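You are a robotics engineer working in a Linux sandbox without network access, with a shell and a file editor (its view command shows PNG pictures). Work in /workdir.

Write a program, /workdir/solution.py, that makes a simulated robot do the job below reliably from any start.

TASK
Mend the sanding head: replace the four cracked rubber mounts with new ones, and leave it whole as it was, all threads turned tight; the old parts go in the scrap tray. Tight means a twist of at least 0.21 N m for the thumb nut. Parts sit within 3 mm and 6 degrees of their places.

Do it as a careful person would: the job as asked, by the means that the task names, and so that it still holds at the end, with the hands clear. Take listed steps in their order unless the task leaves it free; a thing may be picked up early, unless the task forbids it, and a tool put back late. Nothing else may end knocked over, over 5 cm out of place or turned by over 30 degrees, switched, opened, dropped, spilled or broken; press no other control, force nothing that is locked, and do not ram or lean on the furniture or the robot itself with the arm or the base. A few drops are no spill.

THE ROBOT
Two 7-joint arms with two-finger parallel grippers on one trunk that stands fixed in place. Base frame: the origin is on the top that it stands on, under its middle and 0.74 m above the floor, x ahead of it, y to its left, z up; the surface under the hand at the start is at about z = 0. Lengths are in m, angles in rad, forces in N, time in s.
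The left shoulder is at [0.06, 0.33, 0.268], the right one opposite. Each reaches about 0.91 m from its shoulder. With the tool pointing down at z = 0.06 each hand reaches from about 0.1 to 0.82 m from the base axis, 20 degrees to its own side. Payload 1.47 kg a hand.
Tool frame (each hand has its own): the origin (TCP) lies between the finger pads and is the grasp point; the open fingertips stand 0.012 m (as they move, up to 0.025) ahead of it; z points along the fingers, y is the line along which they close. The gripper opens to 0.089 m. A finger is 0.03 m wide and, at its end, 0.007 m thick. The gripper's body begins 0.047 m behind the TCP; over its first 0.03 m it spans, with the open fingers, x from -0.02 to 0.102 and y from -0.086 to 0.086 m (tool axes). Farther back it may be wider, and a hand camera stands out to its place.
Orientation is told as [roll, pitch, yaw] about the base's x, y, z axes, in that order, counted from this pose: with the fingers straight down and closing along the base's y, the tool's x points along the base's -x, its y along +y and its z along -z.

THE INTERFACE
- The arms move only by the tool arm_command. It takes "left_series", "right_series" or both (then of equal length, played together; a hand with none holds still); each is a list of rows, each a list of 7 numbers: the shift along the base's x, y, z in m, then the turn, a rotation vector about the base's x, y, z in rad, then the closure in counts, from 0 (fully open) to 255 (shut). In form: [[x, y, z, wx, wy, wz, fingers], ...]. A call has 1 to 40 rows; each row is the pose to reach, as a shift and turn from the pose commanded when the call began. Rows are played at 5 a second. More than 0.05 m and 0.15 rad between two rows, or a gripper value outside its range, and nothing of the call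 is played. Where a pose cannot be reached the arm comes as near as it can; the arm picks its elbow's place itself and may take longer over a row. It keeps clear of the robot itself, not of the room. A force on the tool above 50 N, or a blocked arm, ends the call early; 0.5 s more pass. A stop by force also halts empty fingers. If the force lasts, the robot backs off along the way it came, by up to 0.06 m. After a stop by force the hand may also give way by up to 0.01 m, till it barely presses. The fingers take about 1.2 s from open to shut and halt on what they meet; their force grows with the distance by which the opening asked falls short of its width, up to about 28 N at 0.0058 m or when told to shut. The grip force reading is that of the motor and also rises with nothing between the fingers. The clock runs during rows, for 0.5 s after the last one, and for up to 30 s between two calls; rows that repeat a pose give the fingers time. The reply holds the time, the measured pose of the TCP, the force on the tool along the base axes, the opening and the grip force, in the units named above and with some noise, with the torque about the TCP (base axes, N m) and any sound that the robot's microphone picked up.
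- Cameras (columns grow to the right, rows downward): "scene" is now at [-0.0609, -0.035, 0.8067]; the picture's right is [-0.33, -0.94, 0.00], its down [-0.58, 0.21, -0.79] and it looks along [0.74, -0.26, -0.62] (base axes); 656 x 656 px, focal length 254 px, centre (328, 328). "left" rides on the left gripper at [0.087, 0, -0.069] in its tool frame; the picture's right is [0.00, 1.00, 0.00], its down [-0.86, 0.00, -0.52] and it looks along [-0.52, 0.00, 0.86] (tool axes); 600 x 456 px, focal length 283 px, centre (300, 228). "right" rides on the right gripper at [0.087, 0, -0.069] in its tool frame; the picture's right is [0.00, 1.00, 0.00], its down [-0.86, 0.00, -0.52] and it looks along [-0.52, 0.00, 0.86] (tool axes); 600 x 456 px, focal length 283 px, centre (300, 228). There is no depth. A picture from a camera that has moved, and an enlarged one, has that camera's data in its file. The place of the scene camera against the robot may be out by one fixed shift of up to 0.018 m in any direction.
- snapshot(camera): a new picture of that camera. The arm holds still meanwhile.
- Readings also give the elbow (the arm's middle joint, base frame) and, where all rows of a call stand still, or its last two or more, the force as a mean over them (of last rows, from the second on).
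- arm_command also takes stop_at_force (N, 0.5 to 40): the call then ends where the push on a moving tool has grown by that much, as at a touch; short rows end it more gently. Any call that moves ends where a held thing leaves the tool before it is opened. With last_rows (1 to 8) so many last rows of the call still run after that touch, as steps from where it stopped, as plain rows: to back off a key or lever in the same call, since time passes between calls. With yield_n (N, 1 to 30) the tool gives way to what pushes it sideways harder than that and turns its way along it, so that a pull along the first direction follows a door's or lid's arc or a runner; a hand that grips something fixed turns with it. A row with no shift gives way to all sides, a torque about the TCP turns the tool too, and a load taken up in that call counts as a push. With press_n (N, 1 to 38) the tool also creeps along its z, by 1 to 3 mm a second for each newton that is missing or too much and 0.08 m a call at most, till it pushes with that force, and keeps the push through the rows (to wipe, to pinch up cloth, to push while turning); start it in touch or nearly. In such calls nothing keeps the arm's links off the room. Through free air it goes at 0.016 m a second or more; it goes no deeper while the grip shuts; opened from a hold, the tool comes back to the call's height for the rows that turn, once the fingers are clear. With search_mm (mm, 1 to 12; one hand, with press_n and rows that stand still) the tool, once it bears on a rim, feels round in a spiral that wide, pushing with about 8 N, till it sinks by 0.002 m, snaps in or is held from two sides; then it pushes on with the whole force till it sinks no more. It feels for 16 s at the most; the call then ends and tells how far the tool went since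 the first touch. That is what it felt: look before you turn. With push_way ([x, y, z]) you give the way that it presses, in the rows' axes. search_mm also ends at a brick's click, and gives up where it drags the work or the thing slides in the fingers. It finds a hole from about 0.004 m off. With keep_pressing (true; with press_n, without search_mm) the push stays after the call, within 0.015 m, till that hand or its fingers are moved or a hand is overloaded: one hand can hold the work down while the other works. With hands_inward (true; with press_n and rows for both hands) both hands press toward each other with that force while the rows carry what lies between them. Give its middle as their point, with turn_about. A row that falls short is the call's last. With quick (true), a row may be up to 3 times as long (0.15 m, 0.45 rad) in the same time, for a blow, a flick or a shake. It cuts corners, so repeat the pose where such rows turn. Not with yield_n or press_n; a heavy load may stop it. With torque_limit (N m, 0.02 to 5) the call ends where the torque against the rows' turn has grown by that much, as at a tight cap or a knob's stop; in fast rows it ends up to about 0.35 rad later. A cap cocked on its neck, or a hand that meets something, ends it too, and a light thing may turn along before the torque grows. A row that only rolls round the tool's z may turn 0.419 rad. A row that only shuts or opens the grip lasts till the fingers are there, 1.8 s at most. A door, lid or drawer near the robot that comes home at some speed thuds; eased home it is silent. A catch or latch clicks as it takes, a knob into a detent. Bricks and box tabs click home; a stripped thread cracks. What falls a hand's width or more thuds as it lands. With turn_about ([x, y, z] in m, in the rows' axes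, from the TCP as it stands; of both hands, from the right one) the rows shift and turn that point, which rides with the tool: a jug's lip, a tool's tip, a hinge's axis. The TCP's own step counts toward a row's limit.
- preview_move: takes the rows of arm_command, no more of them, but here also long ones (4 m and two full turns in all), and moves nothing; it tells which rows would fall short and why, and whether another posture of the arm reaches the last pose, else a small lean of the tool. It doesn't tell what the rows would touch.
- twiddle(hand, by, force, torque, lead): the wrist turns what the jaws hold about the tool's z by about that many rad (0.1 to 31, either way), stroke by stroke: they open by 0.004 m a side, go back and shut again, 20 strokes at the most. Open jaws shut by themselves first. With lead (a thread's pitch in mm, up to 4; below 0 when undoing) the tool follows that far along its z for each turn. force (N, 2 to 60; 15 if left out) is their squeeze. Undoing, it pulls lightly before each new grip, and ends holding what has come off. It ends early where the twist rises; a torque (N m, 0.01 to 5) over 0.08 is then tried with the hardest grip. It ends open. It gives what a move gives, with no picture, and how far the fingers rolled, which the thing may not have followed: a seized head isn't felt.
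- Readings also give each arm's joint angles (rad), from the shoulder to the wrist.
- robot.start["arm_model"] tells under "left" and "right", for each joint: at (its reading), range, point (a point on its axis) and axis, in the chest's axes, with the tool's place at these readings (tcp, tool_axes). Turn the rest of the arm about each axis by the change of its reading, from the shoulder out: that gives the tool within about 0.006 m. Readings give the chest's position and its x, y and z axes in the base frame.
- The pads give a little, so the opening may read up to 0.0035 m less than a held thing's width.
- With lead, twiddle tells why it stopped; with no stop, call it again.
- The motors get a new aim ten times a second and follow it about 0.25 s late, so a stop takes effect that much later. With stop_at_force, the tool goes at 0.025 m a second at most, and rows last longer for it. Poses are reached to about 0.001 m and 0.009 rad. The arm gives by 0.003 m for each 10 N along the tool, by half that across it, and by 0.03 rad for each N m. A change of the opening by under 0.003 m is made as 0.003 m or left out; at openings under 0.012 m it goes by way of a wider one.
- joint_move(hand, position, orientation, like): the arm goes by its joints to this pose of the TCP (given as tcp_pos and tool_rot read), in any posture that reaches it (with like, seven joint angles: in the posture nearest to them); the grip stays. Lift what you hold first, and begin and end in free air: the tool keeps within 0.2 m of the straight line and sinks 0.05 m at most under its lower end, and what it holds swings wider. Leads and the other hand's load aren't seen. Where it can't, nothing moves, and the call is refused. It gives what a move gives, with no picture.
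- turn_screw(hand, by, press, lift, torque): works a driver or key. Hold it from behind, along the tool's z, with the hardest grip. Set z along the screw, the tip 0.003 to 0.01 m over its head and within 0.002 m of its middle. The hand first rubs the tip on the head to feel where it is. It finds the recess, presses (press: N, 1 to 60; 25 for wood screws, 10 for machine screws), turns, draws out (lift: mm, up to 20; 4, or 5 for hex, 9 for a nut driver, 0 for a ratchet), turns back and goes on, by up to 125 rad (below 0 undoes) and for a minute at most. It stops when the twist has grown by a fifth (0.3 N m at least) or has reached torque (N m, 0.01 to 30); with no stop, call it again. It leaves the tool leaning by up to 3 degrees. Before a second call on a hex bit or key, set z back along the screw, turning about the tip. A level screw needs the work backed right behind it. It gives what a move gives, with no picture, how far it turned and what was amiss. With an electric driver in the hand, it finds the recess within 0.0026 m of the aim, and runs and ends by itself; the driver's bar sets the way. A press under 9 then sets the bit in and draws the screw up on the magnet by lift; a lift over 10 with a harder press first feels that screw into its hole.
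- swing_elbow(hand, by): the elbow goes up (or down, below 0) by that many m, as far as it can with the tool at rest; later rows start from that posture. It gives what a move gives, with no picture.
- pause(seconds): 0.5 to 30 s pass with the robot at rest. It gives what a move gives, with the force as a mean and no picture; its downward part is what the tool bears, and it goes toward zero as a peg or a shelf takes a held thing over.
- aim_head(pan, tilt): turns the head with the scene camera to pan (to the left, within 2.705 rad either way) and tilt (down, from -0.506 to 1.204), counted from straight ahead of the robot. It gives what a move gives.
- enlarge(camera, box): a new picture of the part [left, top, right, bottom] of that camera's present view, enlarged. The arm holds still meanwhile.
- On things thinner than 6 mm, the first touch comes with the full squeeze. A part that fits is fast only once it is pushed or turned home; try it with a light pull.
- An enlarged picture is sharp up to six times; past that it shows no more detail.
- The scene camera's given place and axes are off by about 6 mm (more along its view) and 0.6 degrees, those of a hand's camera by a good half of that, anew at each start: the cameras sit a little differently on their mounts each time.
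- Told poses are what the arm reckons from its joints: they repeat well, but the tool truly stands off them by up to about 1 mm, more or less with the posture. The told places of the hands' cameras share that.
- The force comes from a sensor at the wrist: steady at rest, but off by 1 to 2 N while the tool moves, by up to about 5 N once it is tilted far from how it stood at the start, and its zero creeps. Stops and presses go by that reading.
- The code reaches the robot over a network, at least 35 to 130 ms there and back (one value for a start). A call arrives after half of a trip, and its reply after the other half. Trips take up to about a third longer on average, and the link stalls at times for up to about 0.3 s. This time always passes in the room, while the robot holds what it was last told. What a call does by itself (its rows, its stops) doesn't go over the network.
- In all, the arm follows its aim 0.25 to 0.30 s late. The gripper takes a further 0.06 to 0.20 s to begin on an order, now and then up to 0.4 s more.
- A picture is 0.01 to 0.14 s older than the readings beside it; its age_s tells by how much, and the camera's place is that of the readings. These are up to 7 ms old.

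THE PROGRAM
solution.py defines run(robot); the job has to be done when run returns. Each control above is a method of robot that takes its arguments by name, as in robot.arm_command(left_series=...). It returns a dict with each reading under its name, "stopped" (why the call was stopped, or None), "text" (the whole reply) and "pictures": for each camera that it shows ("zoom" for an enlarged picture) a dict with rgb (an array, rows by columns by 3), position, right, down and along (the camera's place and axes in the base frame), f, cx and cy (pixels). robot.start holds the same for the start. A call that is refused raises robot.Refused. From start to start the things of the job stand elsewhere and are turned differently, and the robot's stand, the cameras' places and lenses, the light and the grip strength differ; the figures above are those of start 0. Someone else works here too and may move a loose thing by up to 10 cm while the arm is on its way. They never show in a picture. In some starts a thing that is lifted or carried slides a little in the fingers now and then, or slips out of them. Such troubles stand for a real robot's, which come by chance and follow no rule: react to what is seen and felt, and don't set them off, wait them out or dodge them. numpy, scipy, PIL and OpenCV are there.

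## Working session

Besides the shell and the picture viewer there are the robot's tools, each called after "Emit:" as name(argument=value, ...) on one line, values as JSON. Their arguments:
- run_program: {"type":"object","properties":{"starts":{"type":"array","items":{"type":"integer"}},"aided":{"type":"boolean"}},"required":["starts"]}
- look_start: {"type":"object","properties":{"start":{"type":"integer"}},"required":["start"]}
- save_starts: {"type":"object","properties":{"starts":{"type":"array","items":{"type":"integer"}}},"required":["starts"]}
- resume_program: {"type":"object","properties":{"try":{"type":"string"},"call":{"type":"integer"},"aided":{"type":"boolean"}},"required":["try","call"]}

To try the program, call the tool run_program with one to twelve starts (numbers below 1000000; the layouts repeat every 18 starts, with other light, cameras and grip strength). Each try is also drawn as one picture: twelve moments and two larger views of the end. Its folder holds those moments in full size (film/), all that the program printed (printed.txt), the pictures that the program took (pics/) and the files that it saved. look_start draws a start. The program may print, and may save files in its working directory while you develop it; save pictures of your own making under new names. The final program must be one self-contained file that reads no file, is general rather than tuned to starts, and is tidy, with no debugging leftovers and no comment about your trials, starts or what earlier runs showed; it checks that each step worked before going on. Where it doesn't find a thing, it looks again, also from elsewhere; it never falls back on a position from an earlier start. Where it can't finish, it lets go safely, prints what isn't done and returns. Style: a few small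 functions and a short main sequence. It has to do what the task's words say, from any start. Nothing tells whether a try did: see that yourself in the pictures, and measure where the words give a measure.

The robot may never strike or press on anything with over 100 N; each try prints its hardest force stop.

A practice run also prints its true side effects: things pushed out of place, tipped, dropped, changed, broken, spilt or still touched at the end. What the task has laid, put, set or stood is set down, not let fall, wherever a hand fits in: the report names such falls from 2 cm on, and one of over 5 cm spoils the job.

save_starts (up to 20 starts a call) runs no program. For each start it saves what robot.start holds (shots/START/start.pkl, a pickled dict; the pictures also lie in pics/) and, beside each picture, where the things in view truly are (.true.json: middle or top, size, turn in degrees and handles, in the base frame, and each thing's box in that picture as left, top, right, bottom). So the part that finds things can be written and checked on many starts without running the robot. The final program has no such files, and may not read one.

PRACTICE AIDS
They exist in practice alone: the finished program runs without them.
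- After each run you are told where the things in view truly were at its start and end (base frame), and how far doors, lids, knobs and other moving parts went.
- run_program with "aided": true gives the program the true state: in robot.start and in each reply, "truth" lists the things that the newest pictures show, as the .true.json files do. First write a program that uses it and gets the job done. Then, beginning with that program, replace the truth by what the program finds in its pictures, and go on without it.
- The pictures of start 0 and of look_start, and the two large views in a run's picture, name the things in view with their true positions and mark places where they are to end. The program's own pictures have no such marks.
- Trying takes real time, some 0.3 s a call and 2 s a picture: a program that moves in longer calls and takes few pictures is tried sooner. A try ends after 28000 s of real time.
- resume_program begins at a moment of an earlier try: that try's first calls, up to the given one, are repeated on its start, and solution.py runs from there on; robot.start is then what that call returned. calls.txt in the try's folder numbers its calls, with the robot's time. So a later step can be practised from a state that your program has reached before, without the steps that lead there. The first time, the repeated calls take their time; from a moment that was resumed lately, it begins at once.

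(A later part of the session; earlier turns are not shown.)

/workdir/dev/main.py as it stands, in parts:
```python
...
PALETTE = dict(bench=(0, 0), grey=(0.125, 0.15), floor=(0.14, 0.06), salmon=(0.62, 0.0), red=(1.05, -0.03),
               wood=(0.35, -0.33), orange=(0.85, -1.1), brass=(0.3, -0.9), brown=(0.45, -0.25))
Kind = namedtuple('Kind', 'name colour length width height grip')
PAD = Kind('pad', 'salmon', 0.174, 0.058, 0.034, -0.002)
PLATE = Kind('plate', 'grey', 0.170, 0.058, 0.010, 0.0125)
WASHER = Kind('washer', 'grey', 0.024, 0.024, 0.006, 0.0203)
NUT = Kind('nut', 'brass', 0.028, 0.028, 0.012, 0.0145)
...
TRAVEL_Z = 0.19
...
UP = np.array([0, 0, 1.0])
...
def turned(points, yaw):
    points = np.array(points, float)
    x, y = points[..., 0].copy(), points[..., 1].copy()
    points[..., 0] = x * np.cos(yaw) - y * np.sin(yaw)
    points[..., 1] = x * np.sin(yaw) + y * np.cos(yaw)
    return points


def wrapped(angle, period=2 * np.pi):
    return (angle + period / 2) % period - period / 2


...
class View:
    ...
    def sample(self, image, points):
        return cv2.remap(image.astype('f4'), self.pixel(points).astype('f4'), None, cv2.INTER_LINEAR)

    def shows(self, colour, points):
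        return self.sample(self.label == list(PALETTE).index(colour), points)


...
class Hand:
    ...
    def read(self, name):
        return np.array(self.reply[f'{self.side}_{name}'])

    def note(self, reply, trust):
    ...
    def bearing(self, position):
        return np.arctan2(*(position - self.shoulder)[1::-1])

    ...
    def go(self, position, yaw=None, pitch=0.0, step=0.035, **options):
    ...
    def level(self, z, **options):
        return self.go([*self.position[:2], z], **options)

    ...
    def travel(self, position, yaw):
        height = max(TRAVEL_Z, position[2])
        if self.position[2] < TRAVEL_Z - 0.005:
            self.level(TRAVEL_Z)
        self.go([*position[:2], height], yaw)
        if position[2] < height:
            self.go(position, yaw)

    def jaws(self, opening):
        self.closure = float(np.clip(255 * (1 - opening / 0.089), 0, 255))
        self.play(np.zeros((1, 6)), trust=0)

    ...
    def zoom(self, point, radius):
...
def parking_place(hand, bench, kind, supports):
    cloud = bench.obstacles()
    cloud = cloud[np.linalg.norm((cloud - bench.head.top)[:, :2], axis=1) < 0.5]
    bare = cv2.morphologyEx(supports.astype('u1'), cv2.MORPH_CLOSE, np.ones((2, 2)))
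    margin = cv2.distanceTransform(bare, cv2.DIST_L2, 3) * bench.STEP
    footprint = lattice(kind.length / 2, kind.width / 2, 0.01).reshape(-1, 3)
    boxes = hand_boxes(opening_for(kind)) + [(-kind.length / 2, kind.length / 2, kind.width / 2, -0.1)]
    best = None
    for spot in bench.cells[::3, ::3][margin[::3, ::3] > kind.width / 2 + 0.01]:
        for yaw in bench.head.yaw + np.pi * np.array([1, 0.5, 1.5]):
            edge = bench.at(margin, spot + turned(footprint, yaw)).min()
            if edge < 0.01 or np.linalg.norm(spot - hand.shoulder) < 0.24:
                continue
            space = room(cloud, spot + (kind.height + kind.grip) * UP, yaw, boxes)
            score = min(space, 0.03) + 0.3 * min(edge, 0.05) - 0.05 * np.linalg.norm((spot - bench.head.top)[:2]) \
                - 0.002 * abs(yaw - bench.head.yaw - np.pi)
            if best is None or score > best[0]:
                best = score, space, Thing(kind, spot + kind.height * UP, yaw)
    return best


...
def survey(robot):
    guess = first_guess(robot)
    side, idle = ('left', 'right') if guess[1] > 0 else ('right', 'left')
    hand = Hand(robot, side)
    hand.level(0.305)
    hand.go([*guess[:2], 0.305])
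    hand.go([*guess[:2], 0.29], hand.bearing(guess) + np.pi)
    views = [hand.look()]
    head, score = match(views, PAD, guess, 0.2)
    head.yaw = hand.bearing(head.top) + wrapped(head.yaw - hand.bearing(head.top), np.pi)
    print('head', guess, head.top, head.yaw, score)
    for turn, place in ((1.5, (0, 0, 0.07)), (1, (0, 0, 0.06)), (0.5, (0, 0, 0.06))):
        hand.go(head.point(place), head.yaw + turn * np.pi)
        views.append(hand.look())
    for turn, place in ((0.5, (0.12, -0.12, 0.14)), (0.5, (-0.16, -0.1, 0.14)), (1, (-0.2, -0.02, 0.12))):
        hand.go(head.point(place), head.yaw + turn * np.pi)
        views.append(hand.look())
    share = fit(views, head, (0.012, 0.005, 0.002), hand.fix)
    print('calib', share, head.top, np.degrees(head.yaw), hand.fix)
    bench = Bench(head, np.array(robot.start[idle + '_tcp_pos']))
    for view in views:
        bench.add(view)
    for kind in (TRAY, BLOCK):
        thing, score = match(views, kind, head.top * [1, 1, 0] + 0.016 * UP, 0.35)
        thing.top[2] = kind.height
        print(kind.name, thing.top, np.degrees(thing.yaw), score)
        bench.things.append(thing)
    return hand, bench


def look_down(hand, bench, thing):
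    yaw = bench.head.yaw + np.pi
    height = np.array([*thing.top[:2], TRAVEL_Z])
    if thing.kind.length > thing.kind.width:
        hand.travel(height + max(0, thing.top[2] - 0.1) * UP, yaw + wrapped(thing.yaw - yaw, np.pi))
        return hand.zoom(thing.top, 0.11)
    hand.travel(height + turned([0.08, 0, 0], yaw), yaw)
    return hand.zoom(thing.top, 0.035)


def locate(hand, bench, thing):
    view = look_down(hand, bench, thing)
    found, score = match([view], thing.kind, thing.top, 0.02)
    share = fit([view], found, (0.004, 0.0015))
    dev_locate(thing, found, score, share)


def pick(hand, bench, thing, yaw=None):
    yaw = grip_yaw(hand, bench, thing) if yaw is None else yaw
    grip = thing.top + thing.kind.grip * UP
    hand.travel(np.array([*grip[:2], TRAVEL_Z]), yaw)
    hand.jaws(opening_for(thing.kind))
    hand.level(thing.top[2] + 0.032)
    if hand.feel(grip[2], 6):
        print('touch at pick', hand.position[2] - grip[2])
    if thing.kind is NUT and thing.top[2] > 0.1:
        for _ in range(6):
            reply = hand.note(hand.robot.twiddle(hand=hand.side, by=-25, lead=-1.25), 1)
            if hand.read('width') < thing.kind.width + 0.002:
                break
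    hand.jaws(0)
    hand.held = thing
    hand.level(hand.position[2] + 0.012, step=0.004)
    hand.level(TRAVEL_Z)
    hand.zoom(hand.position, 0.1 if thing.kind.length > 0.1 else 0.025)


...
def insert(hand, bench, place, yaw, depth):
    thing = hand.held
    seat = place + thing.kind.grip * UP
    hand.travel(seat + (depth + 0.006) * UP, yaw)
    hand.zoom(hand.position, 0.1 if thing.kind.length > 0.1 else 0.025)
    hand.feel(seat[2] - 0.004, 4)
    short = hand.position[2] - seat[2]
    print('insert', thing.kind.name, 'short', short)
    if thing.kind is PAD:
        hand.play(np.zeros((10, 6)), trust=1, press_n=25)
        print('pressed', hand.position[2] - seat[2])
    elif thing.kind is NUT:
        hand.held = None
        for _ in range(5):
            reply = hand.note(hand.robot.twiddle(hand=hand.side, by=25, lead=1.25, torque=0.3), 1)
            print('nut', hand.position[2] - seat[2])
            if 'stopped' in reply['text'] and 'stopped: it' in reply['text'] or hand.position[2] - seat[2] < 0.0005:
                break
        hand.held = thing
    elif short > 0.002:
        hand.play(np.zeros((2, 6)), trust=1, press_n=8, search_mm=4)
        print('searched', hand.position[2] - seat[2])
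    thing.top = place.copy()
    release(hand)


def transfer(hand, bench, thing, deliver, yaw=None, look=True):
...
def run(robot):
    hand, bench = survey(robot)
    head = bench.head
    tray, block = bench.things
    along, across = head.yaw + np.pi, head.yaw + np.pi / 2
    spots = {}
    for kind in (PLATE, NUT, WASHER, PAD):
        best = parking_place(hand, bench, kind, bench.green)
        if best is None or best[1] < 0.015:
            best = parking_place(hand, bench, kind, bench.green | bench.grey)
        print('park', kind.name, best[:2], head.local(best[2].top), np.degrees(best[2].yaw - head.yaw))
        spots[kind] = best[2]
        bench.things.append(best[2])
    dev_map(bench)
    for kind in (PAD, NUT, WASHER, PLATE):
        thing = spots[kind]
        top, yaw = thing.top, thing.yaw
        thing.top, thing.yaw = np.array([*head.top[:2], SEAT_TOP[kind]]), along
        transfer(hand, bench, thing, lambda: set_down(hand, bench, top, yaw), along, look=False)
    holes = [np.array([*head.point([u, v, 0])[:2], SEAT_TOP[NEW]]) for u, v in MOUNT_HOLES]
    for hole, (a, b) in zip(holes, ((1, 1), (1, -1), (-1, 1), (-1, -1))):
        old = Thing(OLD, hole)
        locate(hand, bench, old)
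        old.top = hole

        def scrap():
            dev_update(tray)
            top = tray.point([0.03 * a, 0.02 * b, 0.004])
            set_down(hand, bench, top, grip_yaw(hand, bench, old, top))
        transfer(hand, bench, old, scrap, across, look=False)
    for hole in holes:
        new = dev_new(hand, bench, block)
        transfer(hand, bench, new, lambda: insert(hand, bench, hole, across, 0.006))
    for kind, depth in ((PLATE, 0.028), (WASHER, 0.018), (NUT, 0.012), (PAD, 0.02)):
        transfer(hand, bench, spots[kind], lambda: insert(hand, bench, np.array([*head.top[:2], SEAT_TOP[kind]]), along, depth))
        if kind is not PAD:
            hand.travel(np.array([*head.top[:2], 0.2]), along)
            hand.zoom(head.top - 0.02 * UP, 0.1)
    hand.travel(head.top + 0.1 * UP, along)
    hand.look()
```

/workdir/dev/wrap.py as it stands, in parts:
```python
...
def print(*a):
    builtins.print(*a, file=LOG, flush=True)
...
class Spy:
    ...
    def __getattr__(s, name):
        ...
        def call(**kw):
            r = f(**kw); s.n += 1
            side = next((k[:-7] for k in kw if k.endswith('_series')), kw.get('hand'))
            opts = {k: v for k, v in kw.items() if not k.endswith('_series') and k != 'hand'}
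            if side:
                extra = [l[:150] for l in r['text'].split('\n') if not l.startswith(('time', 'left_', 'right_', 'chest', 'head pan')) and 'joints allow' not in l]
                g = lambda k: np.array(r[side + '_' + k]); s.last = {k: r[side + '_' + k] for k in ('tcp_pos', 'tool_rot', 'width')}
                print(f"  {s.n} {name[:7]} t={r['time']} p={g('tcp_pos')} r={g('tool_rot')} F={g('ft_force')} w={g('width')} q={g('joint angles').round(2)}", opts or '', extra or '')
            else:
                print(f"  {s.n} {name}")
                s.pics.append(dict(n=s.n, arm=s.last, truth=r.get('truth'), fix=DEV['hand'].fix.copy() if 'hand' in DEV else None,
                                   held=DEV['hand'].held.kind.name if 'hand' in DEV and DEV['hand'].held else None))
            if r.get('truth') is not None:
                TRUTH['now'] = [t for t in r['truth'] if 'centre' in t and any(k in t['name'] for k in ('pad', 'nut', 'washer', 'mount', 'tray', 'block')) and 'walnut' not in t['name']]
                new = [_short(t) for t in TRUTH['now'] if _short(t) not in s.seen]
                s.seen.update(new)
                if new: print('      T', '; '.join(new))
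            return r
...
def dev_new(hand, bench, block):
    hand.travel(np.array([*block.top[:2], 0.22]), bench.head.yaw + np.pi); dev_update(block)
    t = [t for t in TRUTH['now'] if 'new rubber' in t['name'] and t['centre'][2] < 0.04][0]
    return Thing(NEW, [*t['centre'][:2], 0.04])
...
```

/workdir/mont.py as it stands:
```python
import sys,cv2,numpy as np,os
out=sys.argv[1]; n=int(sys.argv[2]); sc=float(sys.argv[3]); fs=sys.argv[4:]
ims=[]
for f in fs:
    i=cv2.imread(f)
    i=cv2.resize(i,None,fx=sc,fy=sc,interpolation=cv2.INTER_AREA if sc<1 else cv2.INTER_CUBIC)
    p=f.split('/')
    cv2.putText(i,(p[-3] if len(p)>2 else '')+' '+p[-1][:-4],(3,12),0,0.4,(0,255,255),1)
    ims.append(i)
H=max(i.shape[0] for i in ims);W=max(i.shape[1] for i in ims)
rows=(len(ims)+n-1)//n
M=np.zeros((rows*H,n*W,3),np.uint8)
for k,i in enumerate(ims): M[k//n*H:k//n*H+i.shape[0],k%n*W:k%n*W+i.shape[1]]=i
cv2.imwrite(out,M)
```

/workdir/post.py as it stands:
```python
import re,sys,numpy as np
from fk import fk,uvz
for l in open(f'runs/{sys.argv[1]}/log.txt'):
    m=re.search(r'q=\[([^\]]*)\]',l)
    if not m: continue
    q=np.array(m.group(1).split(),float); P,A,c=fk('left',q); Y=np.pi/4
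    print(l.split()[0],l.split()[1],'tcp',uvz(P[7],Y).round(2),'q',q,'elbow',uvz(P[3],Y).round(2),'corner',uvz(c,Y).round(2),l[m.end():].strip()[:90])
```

Emit:
run_program(starts=[6], aided=true)

```text
start 6: the program ran to its end; ended at 66 s after 28 calls; force stops 0; side effects: none; picture: runs/012_start6/film.png
truly, at the start (base frame, m): new rubber mount middle [0.495, 0.246, 0.028], turned 46.0 degrees; new rubber mount middle [0.463, 0.277, 0.028], turned 46.0 degrees; new rubber mount middle [0.43, 0.308, 0.028], turned 46.0 degrees; new rubber mount middle [0.398, 0.339, 0.028], turned 46.0 degrees; pad plate middle [0.484, 0.435, 0.109], turned 45.0 degrees; sanding pad middle [0.484, 0.435, 0.124], turned 45.0 degrees; cracked rubber mount middle [0.453, 0.378, 0.092], turned 45.0 degrees; scrap tray top [0.634, 0.426, 0.004], turned -22.0 degrees; spares block middle [0.433, 0.278, 0.008], turned 46.0 degrees; leaflet middle [0.327, 0.689, 0.133], turned 59.0 degrees
truly, at the end (base frame, m): new rubber mount middle [0.495, 0.246, 0.028], turned 46.0 degrees; new rubber mount middle [0.463, 0.277, 0.028], turned 46.0 degrees; new rubber mount middle [0.43, 0.308, 0.028], turned 46.0 degrees; new rubber mount middle [0.398, 0.339, 0.028], turned 46.0 degrees; pad plate middle [0.484, 0.435, 0.109], turned 45.0 degrees; sanding pad middle [0.484, 0.435, 0.124], turned 45.0 degrees; cracked rubber mount middle [0.453, 0.378, 0.092], turned 45.0 degrees; scrap tray top [0.634, 0.426, 0.004], turned -22.0 degrees; scrap tray middle [0.634, 0.426, 0.015], turned -22.0 degrees; spares block middle [0.433, 0.278, 0.008], turned 46.0 degrees; leaflet middle [0.327, 0.689, 0.133], turned 59.0 degrees; walnut panel middle [0.753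, 0.626, 0.047], turned 45.0 degrees; walnut panel middle [0.647, 0.732, 0.047], turned 45.0 degrees; panel rack middle [0.7, 0.679, 0.012], turned 45.0 degrees; cross bar middle [0.805, 0.588, 0.015], turned 45.0 degrees; cross bar middle [0.841, 0.552, 0.015], turned 45.0 degrees
real time 34
```

```bash
cd /workdir; python3 post.py $(ls runs | tail -1)
```

```text
1 arm_com tcp [0.46 0.07 0.3 ] q [-1.03 -1.1   0.45  2.51  0.4   1.68  2.37] elbow [0.05 0.11 0.44] corner [0.04 0.08 0.51] 
2 arm_com tcp [ 0.65 -0.03  0.31] q [-1.42 -0.31  1.03  1.96  0.27  1.35  2.67] elbow [0.25 0.12 0.56] corner [0.26 0.09 0.63] 
3 arm_com tcp [ 0.65 -0.03  0.22] q [-1.04 -0.13  0.77  2.17  0.1   1.07  0.46] elbow [0.28 0.16 0.56] corner [0.31 0.13 0.63] 
4 joint_m tcp [ 0.65 -0.03  0.22] q [-1.61 -0.37  1.25  2.16  0.39  1.13  0.23] elbow [0.25 0.09 0.55] corner [0.27 0.06 0.61] {'position': [0.48412, 0.43485, 0.22009], 'orientation': [0, 0, -2.3567361431346416], 'lik
5 arm_com tcp [ 0.5  -0.13  0.19] q [-1.18 -0.66  1.2   2.33  0.66  1.18  0.43] elbow [0.14 0.08 0.51] corner [0.14 0.03 0.57] 
6 arm_com tcp [ 0.41 -0.09  0.19] q [-0.78 -0.96  0.94  2.58  0.75  1.33  0.46] elbow [0.05 0.15 0.46] corner [0.04 0.1  0.52] 
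7 arm_com tcp [ 0.41 -0.09  0.19] q [-0.46 -0.7   0.72  2.62  0.49  1.14 -0.88] elbow [0.11 0.21 0.52] corner [0.11 0.16 0.58] 
8 arm_com tcp [ 0.65 -0.03  0.19] q [-0.84 -0.08  0.58  2.22  0.05  0.98 -1.06] elbow [0.3  0.16 0.56] corner [0.33 0.14 0.63] 
9 arm_com tcp [ 0.83 -0.13  0.19] q [-0.5   0.67  0.37  1.24 -0.24  1.27  0.65] elbow [0.48 0.11 0.47] corner [0.51 0.11 0.54] 
10 arm_com tcp [ 0.83 -0.13  0.19] q [-0.33  0.64  0.1   1.25 -0.06  1.25  2.14] elbow [0.47 0.09 0.47] corner [0.49 0.08 0.55] 
11 arm_com tcp [ 0.68 -0.18  0.19] q [-0.61  0.33  0.64  1.8  -0.22  1.08 -0.26] elbow [0.4  0.14 0.53] corner [0.44 0.12 0.6 ] 
12 arm_com tcp [ 0.65 -0.18  0.19] q [-0.64  0.3   0.71  1.86 -0.22  1.06 -0.63] elbow [0.39 0.14 0.54] corner [0.43 0.12 0.6 ] 
13 arm_com tcp [ 0.65 -0.18  0.06] q [-0.57  0.52  0.61  1.98 -0.42  0.78 -0.5 ] elbow [0.45 0.12 0.5 ] corner [0.5  0.09 0.55] 
14 arm_com tcp [ 0.65 -0.18  0.19] q [-0.64  0.29  0.71  1.86 -0.22  1.06 -0.63] elbow [0.39 0.14 0.54] corner [0.43 0.12 0.6 ] 
15 arm_com tcp [ 0.65 -0.04  0.19] q [-0.74 -0.07  0.49  2.22  0.04  0.98  0.51] elbow [0.3  0.17 0.56] corner [0.34 0.14 0.63] 
16 arm_com tcp [ 0.5  -0.13  0.19] q [-0.6  -0.27  0.74  2.37  0.22  0.99  0.79] elbow [0.23 0.16 0.56] corner [0.25 0.12 0.62] 
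17 arm_com tcp [ 0.41 -0.09  0.19] q [-0.4  -0.68  0.66  2.62  0.44  1.12  0.73] elbow [0.12 0.22 0.52] corner [0.12 0.17 0.59] 
18 arm_com tcp [ 0.41 -0.08  0.19] q [-0.06 -0.56  0.36  2.64  0.22  1.05 -0.64] elbow [0.18 0.25 0.54] corner [0.19 0.21 0.61] 
19 arm_com tcp [ 0.65 -0.03  0.19] q [-0.3  -0.06  0.06  2.23  0.    0.98 -1.03] elbow [0.3  0.17 0.56] corner [0.34 0.15 0.63] 
20 arm_com tcp [ 0.83 -0.14  0.19] q [-0.19  0.65 -0.09  1.24  0.06  1.25  0.5 ] elbow [0.46 0.07 0.47] corner [0.48 0.06 0.54] 
21 arm_com tcp [ 0.83 -0.14  0.19] q [-0.04  0.66 -0.32  1.25  0.21  1.26  1.99] elbow [0.45 0.05 0.47] corner [0.46 0.03 0.54] 
22 arm_com tcp [ 0.68 -0.18  0.19] q [-0.14  0.27  0.11  1.81 -0.04  1.06 -0.39] elbow [0.37 0.11 0.54] corner [0.4  0.08 0.6 ] 
23 arm_com tcp [ 0.65 -0.19  0.19] q [-0.15  0.24  0.17  1.86 -0.04  1.04 -0.75] elbow [0.37 0.11 0.54] corner [0.4  0.09 0.61] 
24 arm_com tcp [ 0.65 -0.18  0.06] q [-0.13  0.44  0.14  1.99 -0.09  0.72 -0.72] elbow [0.41 0.08 0.51] corner [0.45 0.04 0.56] 
25 arm_com tcp [ 0.65 -0.18  0.19] q [-0.15  0.23  0.16  1.87 -0.04  1.04 -0.75] elbow [0.37 0.11 0.54] corner [0.39 0.09 0.61] 
26 arm_com tcp [ 0.65 -0.04  0.19] q [-0.23 -0.07 -0.01  2.23  0.    0.98  0.54] elbow [0.3  0.17 0.56] corner [0.34 0.15 0.63] 
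27 swing_e tcp [ 0.65 -0.04  0.19] q [-1.81 -0.62  1.39  2.18  0.67  1.18  0.02] elbow [0.24 0.03 0.51] corner [ 0.26 -0.02  0.57] {'by': -0.05}
28 twiddle tcp [ 0.65 -0.04  0.19] q [-1.81 -0.62  1.39  2.18  0.67  1.18  0.03] elbow [0.24 0.03 0.51] corner [ 0.26 -0.02  0.57] {'by': 3} ['fingers rolled: 0.0', 'strokes: 0', 'stopped: the jaws are shut, and hold noth
```

```bash
cd /workdir; ls runs/011_start4/pics | grep png | tr '\n' ' '; python3 mont.py /tmp/m.png 4 0.62 $(ls runs/011_start4/pics/{080,088,154,162,165,23,24,25,26,27,28,29,30}*.png 2>/dev/null)
```

```text
000_left.png 000_right.png 000_scene.png 006_right.png 008_right.png 011_right.png 013_right.png 016_right.png 018_right.png 021_right.png 031_zoom.png 055_zoom.png 072_zoom.png 087_zoom.png 095_zoom.png 104_zoom.png 105_right.png 114_zoom.png 122_zoom.png 123_right.png 134_zoom.png 143_zoom.png 144_right.png 152_zoom.png 161_zoom.png 162_right.png 173_right.png 175_zoom.png 183_zoom.png 186_zoom.png 194_right.png 196_zoom.png 204_zoom.png 207_zoom.png 214_right.png 216_zoom.png 224_zoom.png 227_zoom.png 235_right.png 237_zoom.png 245_zoom.png 248_zoom.png 256_zoom.png 264_zoom.png 267_zoom.png 275_zoom.png 277_zoom.png 285_zoom.png 288_zoom.png 294_zoom.png 296_zoom.png 305_zoom.png 308_zoom.png 318_zoom.png 320_zoom.png 328_zoom.png 331_zoom.png 338_right.png 
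```

View /tmp/m.png

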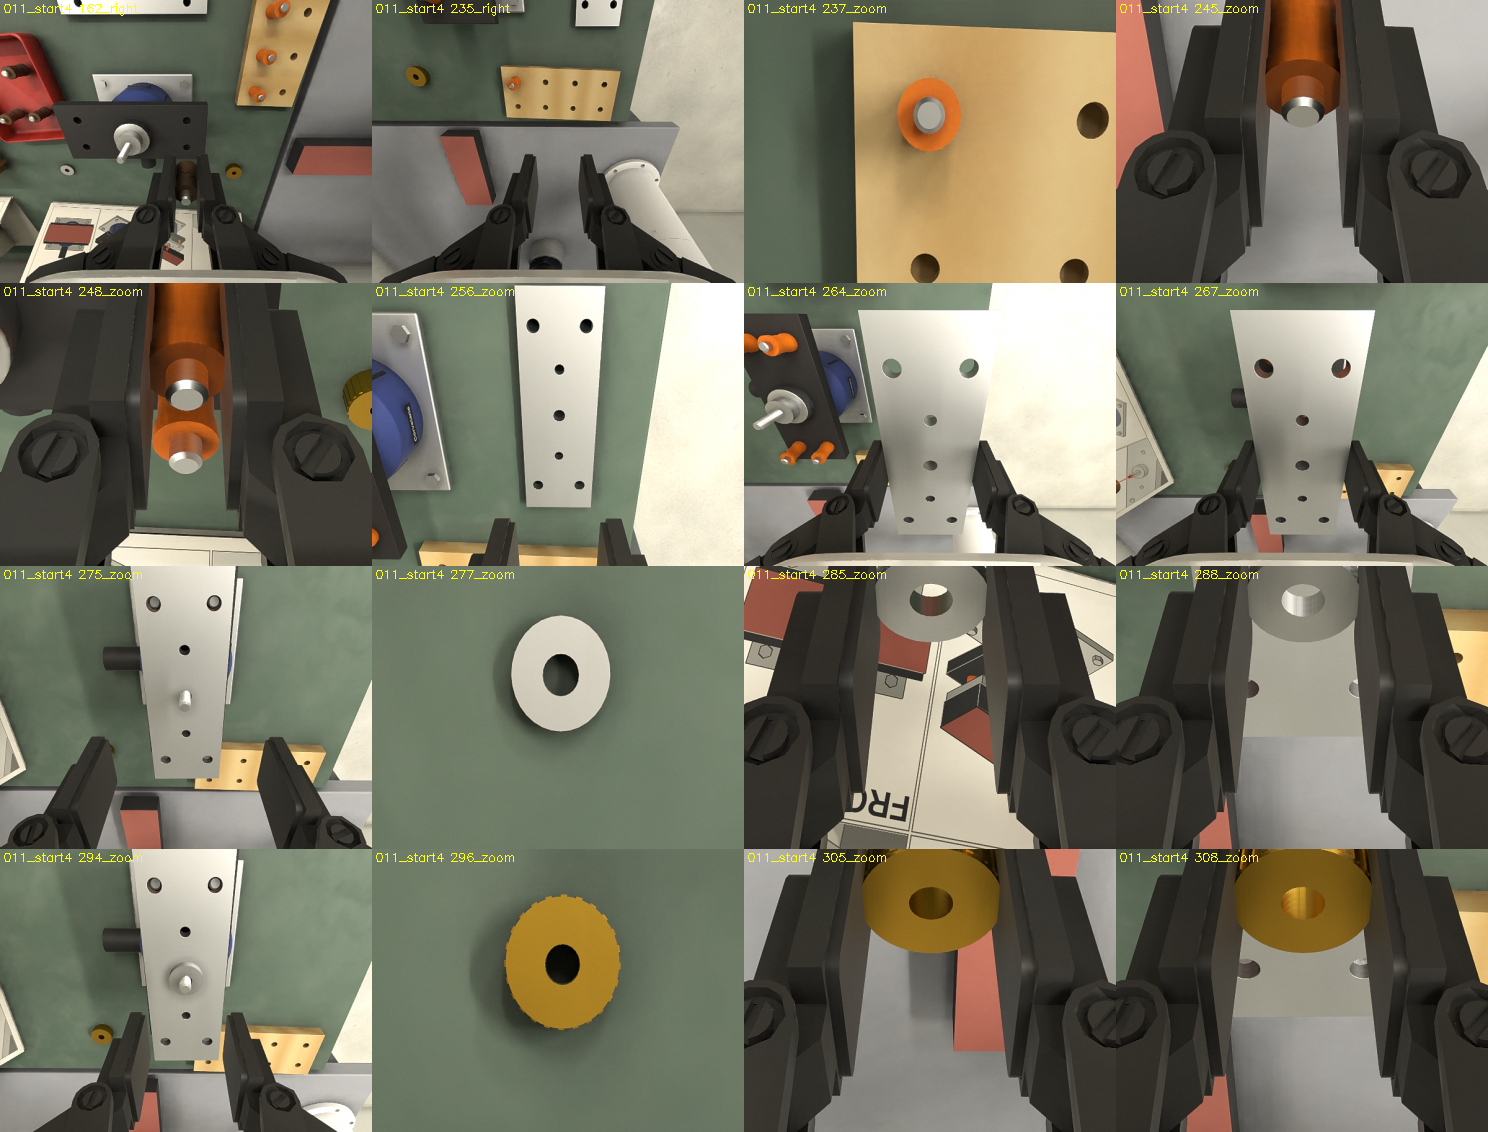

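```bash
cd /workdir; python3 - <<'E'
s=open('dev/main.py').read()
def rep(a,b,n=1):
    global s
    assert s.count(a)>=1,a
    s=s.replace(a,b)
rep("PLATE = Kind('plate', 'grey'","PLATE = Kind('plate', 'grey floor'")
rep("WASHER = Kind('washer', 'grey'","WASHER = Kind('washer', 'grey floor'")
rep("return self.sample(self.label == list(PALETTE).index(colour), points)","return self.sample(np.isin(self.label, [list(PALETTE).index(name) for name in colour.split()]), points)")
rep("""            self.level(TRAVEL_Z)
        self.go(""","""            self.level(TRAVEL_Z)
        self.tuck_elbow()
        self.go(""")
rep("""    def jaws(self""","""    def tuck_elbow(self):
        mirror = np.sign(self.shoulder[1])
        lean = -mirror * turned(self.read('elbow') - self.shoulder, -self.bearing(self.position))[1]
        if lean < 0.04 and np.linalg.norm((self.position - self.shoulder)[:2]) < 0.52:
            like = self.read('joint angles')
            like[:3] = -np.pi / 2 - mirror * self.bearing(self.position), -0.5, np.pi / 2
            self.note(self.robot.joint_move(hand=self.side, position=self.position.tolist(), like=like.tolist(),
                                            orientation=wrapped(self.angles).tolist()), trust=1)

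    def jaws(self""")
rep("""    bare = cv2.morphologyEx(supports.astype('u1'), cv2.MORPH_CLOSE, np.ones((2, 2)))
    margin = cv2.distanceTransform(bare, cv2.DIST_L2, 3) * bench.STEP
""","""    margin = np.max([cv2.distanceTransform(bare.astype('u1'), cv2.DIST_L2, 3) for bare in supports], 0) * bench.STEP
""")
rep("if edge < 0.01 or np.linalg.norm(spot - hand.shoulder) < 0.24:","if edge < 0.01 or not 0.24 < np.linalg.norm(spot - hand.shoulder) < 0.66:")
rep("kind, bench.green)","kind, [bench.green])")
rep("kind, bench.green | bench.grey)","kind, [bench.green, bench.grey & (np.linalg.norm(bench.cells, axis=2) < 0.5)])")
rep("    cloud = cloud[np.linalg.norm((cloud - bench.head.top)[:, :2], axis=1) < 0.5]\n","")
rep("hand.zoom(hand.position, 0.1 if thing.kind.length > 0.1 else 0.025)","hand.zoom(hand.position - 0.018 * UP, 0.1 if thing.kind.length > 0.1 else 0.03)")
rep("if 'stopped' in reply['text'] and 'stopped: it' in reply['text'] or hand.position[2] - seat[2] < 0.0005:","if 'stopped' in reply['text']:")
rep("""    for turn, place in ((0.5, (0.12, -0.12, 0.14)), (0.5, (-0.16, -0.1, 0.14)), (1, (-0.2, -0.02, 0.12))):
        hand.go(""","""    for turn, place in ((0.5, (0.12, -0.12, 0.14)), (0.5, (-0.16, -0.1, 0.14)), (1, (-0.2, -0.02, 0.12))):
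        hand.travel(""")
rep("""        transfer(hand, bench, old, scrap, across, look=False)
""","""        try:
            transfer(hand, bench, old, scrap, across, look=False)
        except Unfinished:
            print('SKIP')
""")
rep("""        transfer(hand, bench, new, lambda: insert(hand, bench, hole, across, 0.006))
""","""        try:
            transfer(hand, bench, new, lambda: insert(hand, bench, hole, across, 0.006))
        except Unfinished:
            print('SKIP')
""")
rep("""        locate(hand, bench, old)
        old.top = hole
""","")
rep("hand.travel(height + max(0, thing.top[2] - 0.1) * UP, yaw + wrapped(thing.yaw - yaw, np.pi))","hand.travel(height + max(0, thing.top[2] - 0.1) * UP + turned([-0.015, 0, 0], yaw + wrapped(thing.yaw - yaw, np.pi)), yaw + wrapped(thing.yaw - yaw, np.pi))")
rep("hand.zoom(thing.top, 0.11)","hand.zoom(thing.top, 0.14)")
rep("turned([0.08, 0, 0], yaw)","turned([0.075, 0, 0], yaw)")
open('dev/main.py','w').write(s)
s=open('dev/wrap.py').read()
rep("and t['centre'][2] < 0.04][0]","and t['centre'][2] < 0.04 and t['tilt'] < 10][0]")
rep("opts = {k: v for k, v in kw.items() if not k.endswith('_series') and k != 'hand'}","opts = {k: v for k, v in kw.items() if not k.endswith('_series') and k not in ('hand', 'like', 'position', 'orientation')}")
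open('dev/wrap.py','w').write(s)
E
cat dev/main.py dev/wrap.py > solution.py
```

```text
(no output)
```

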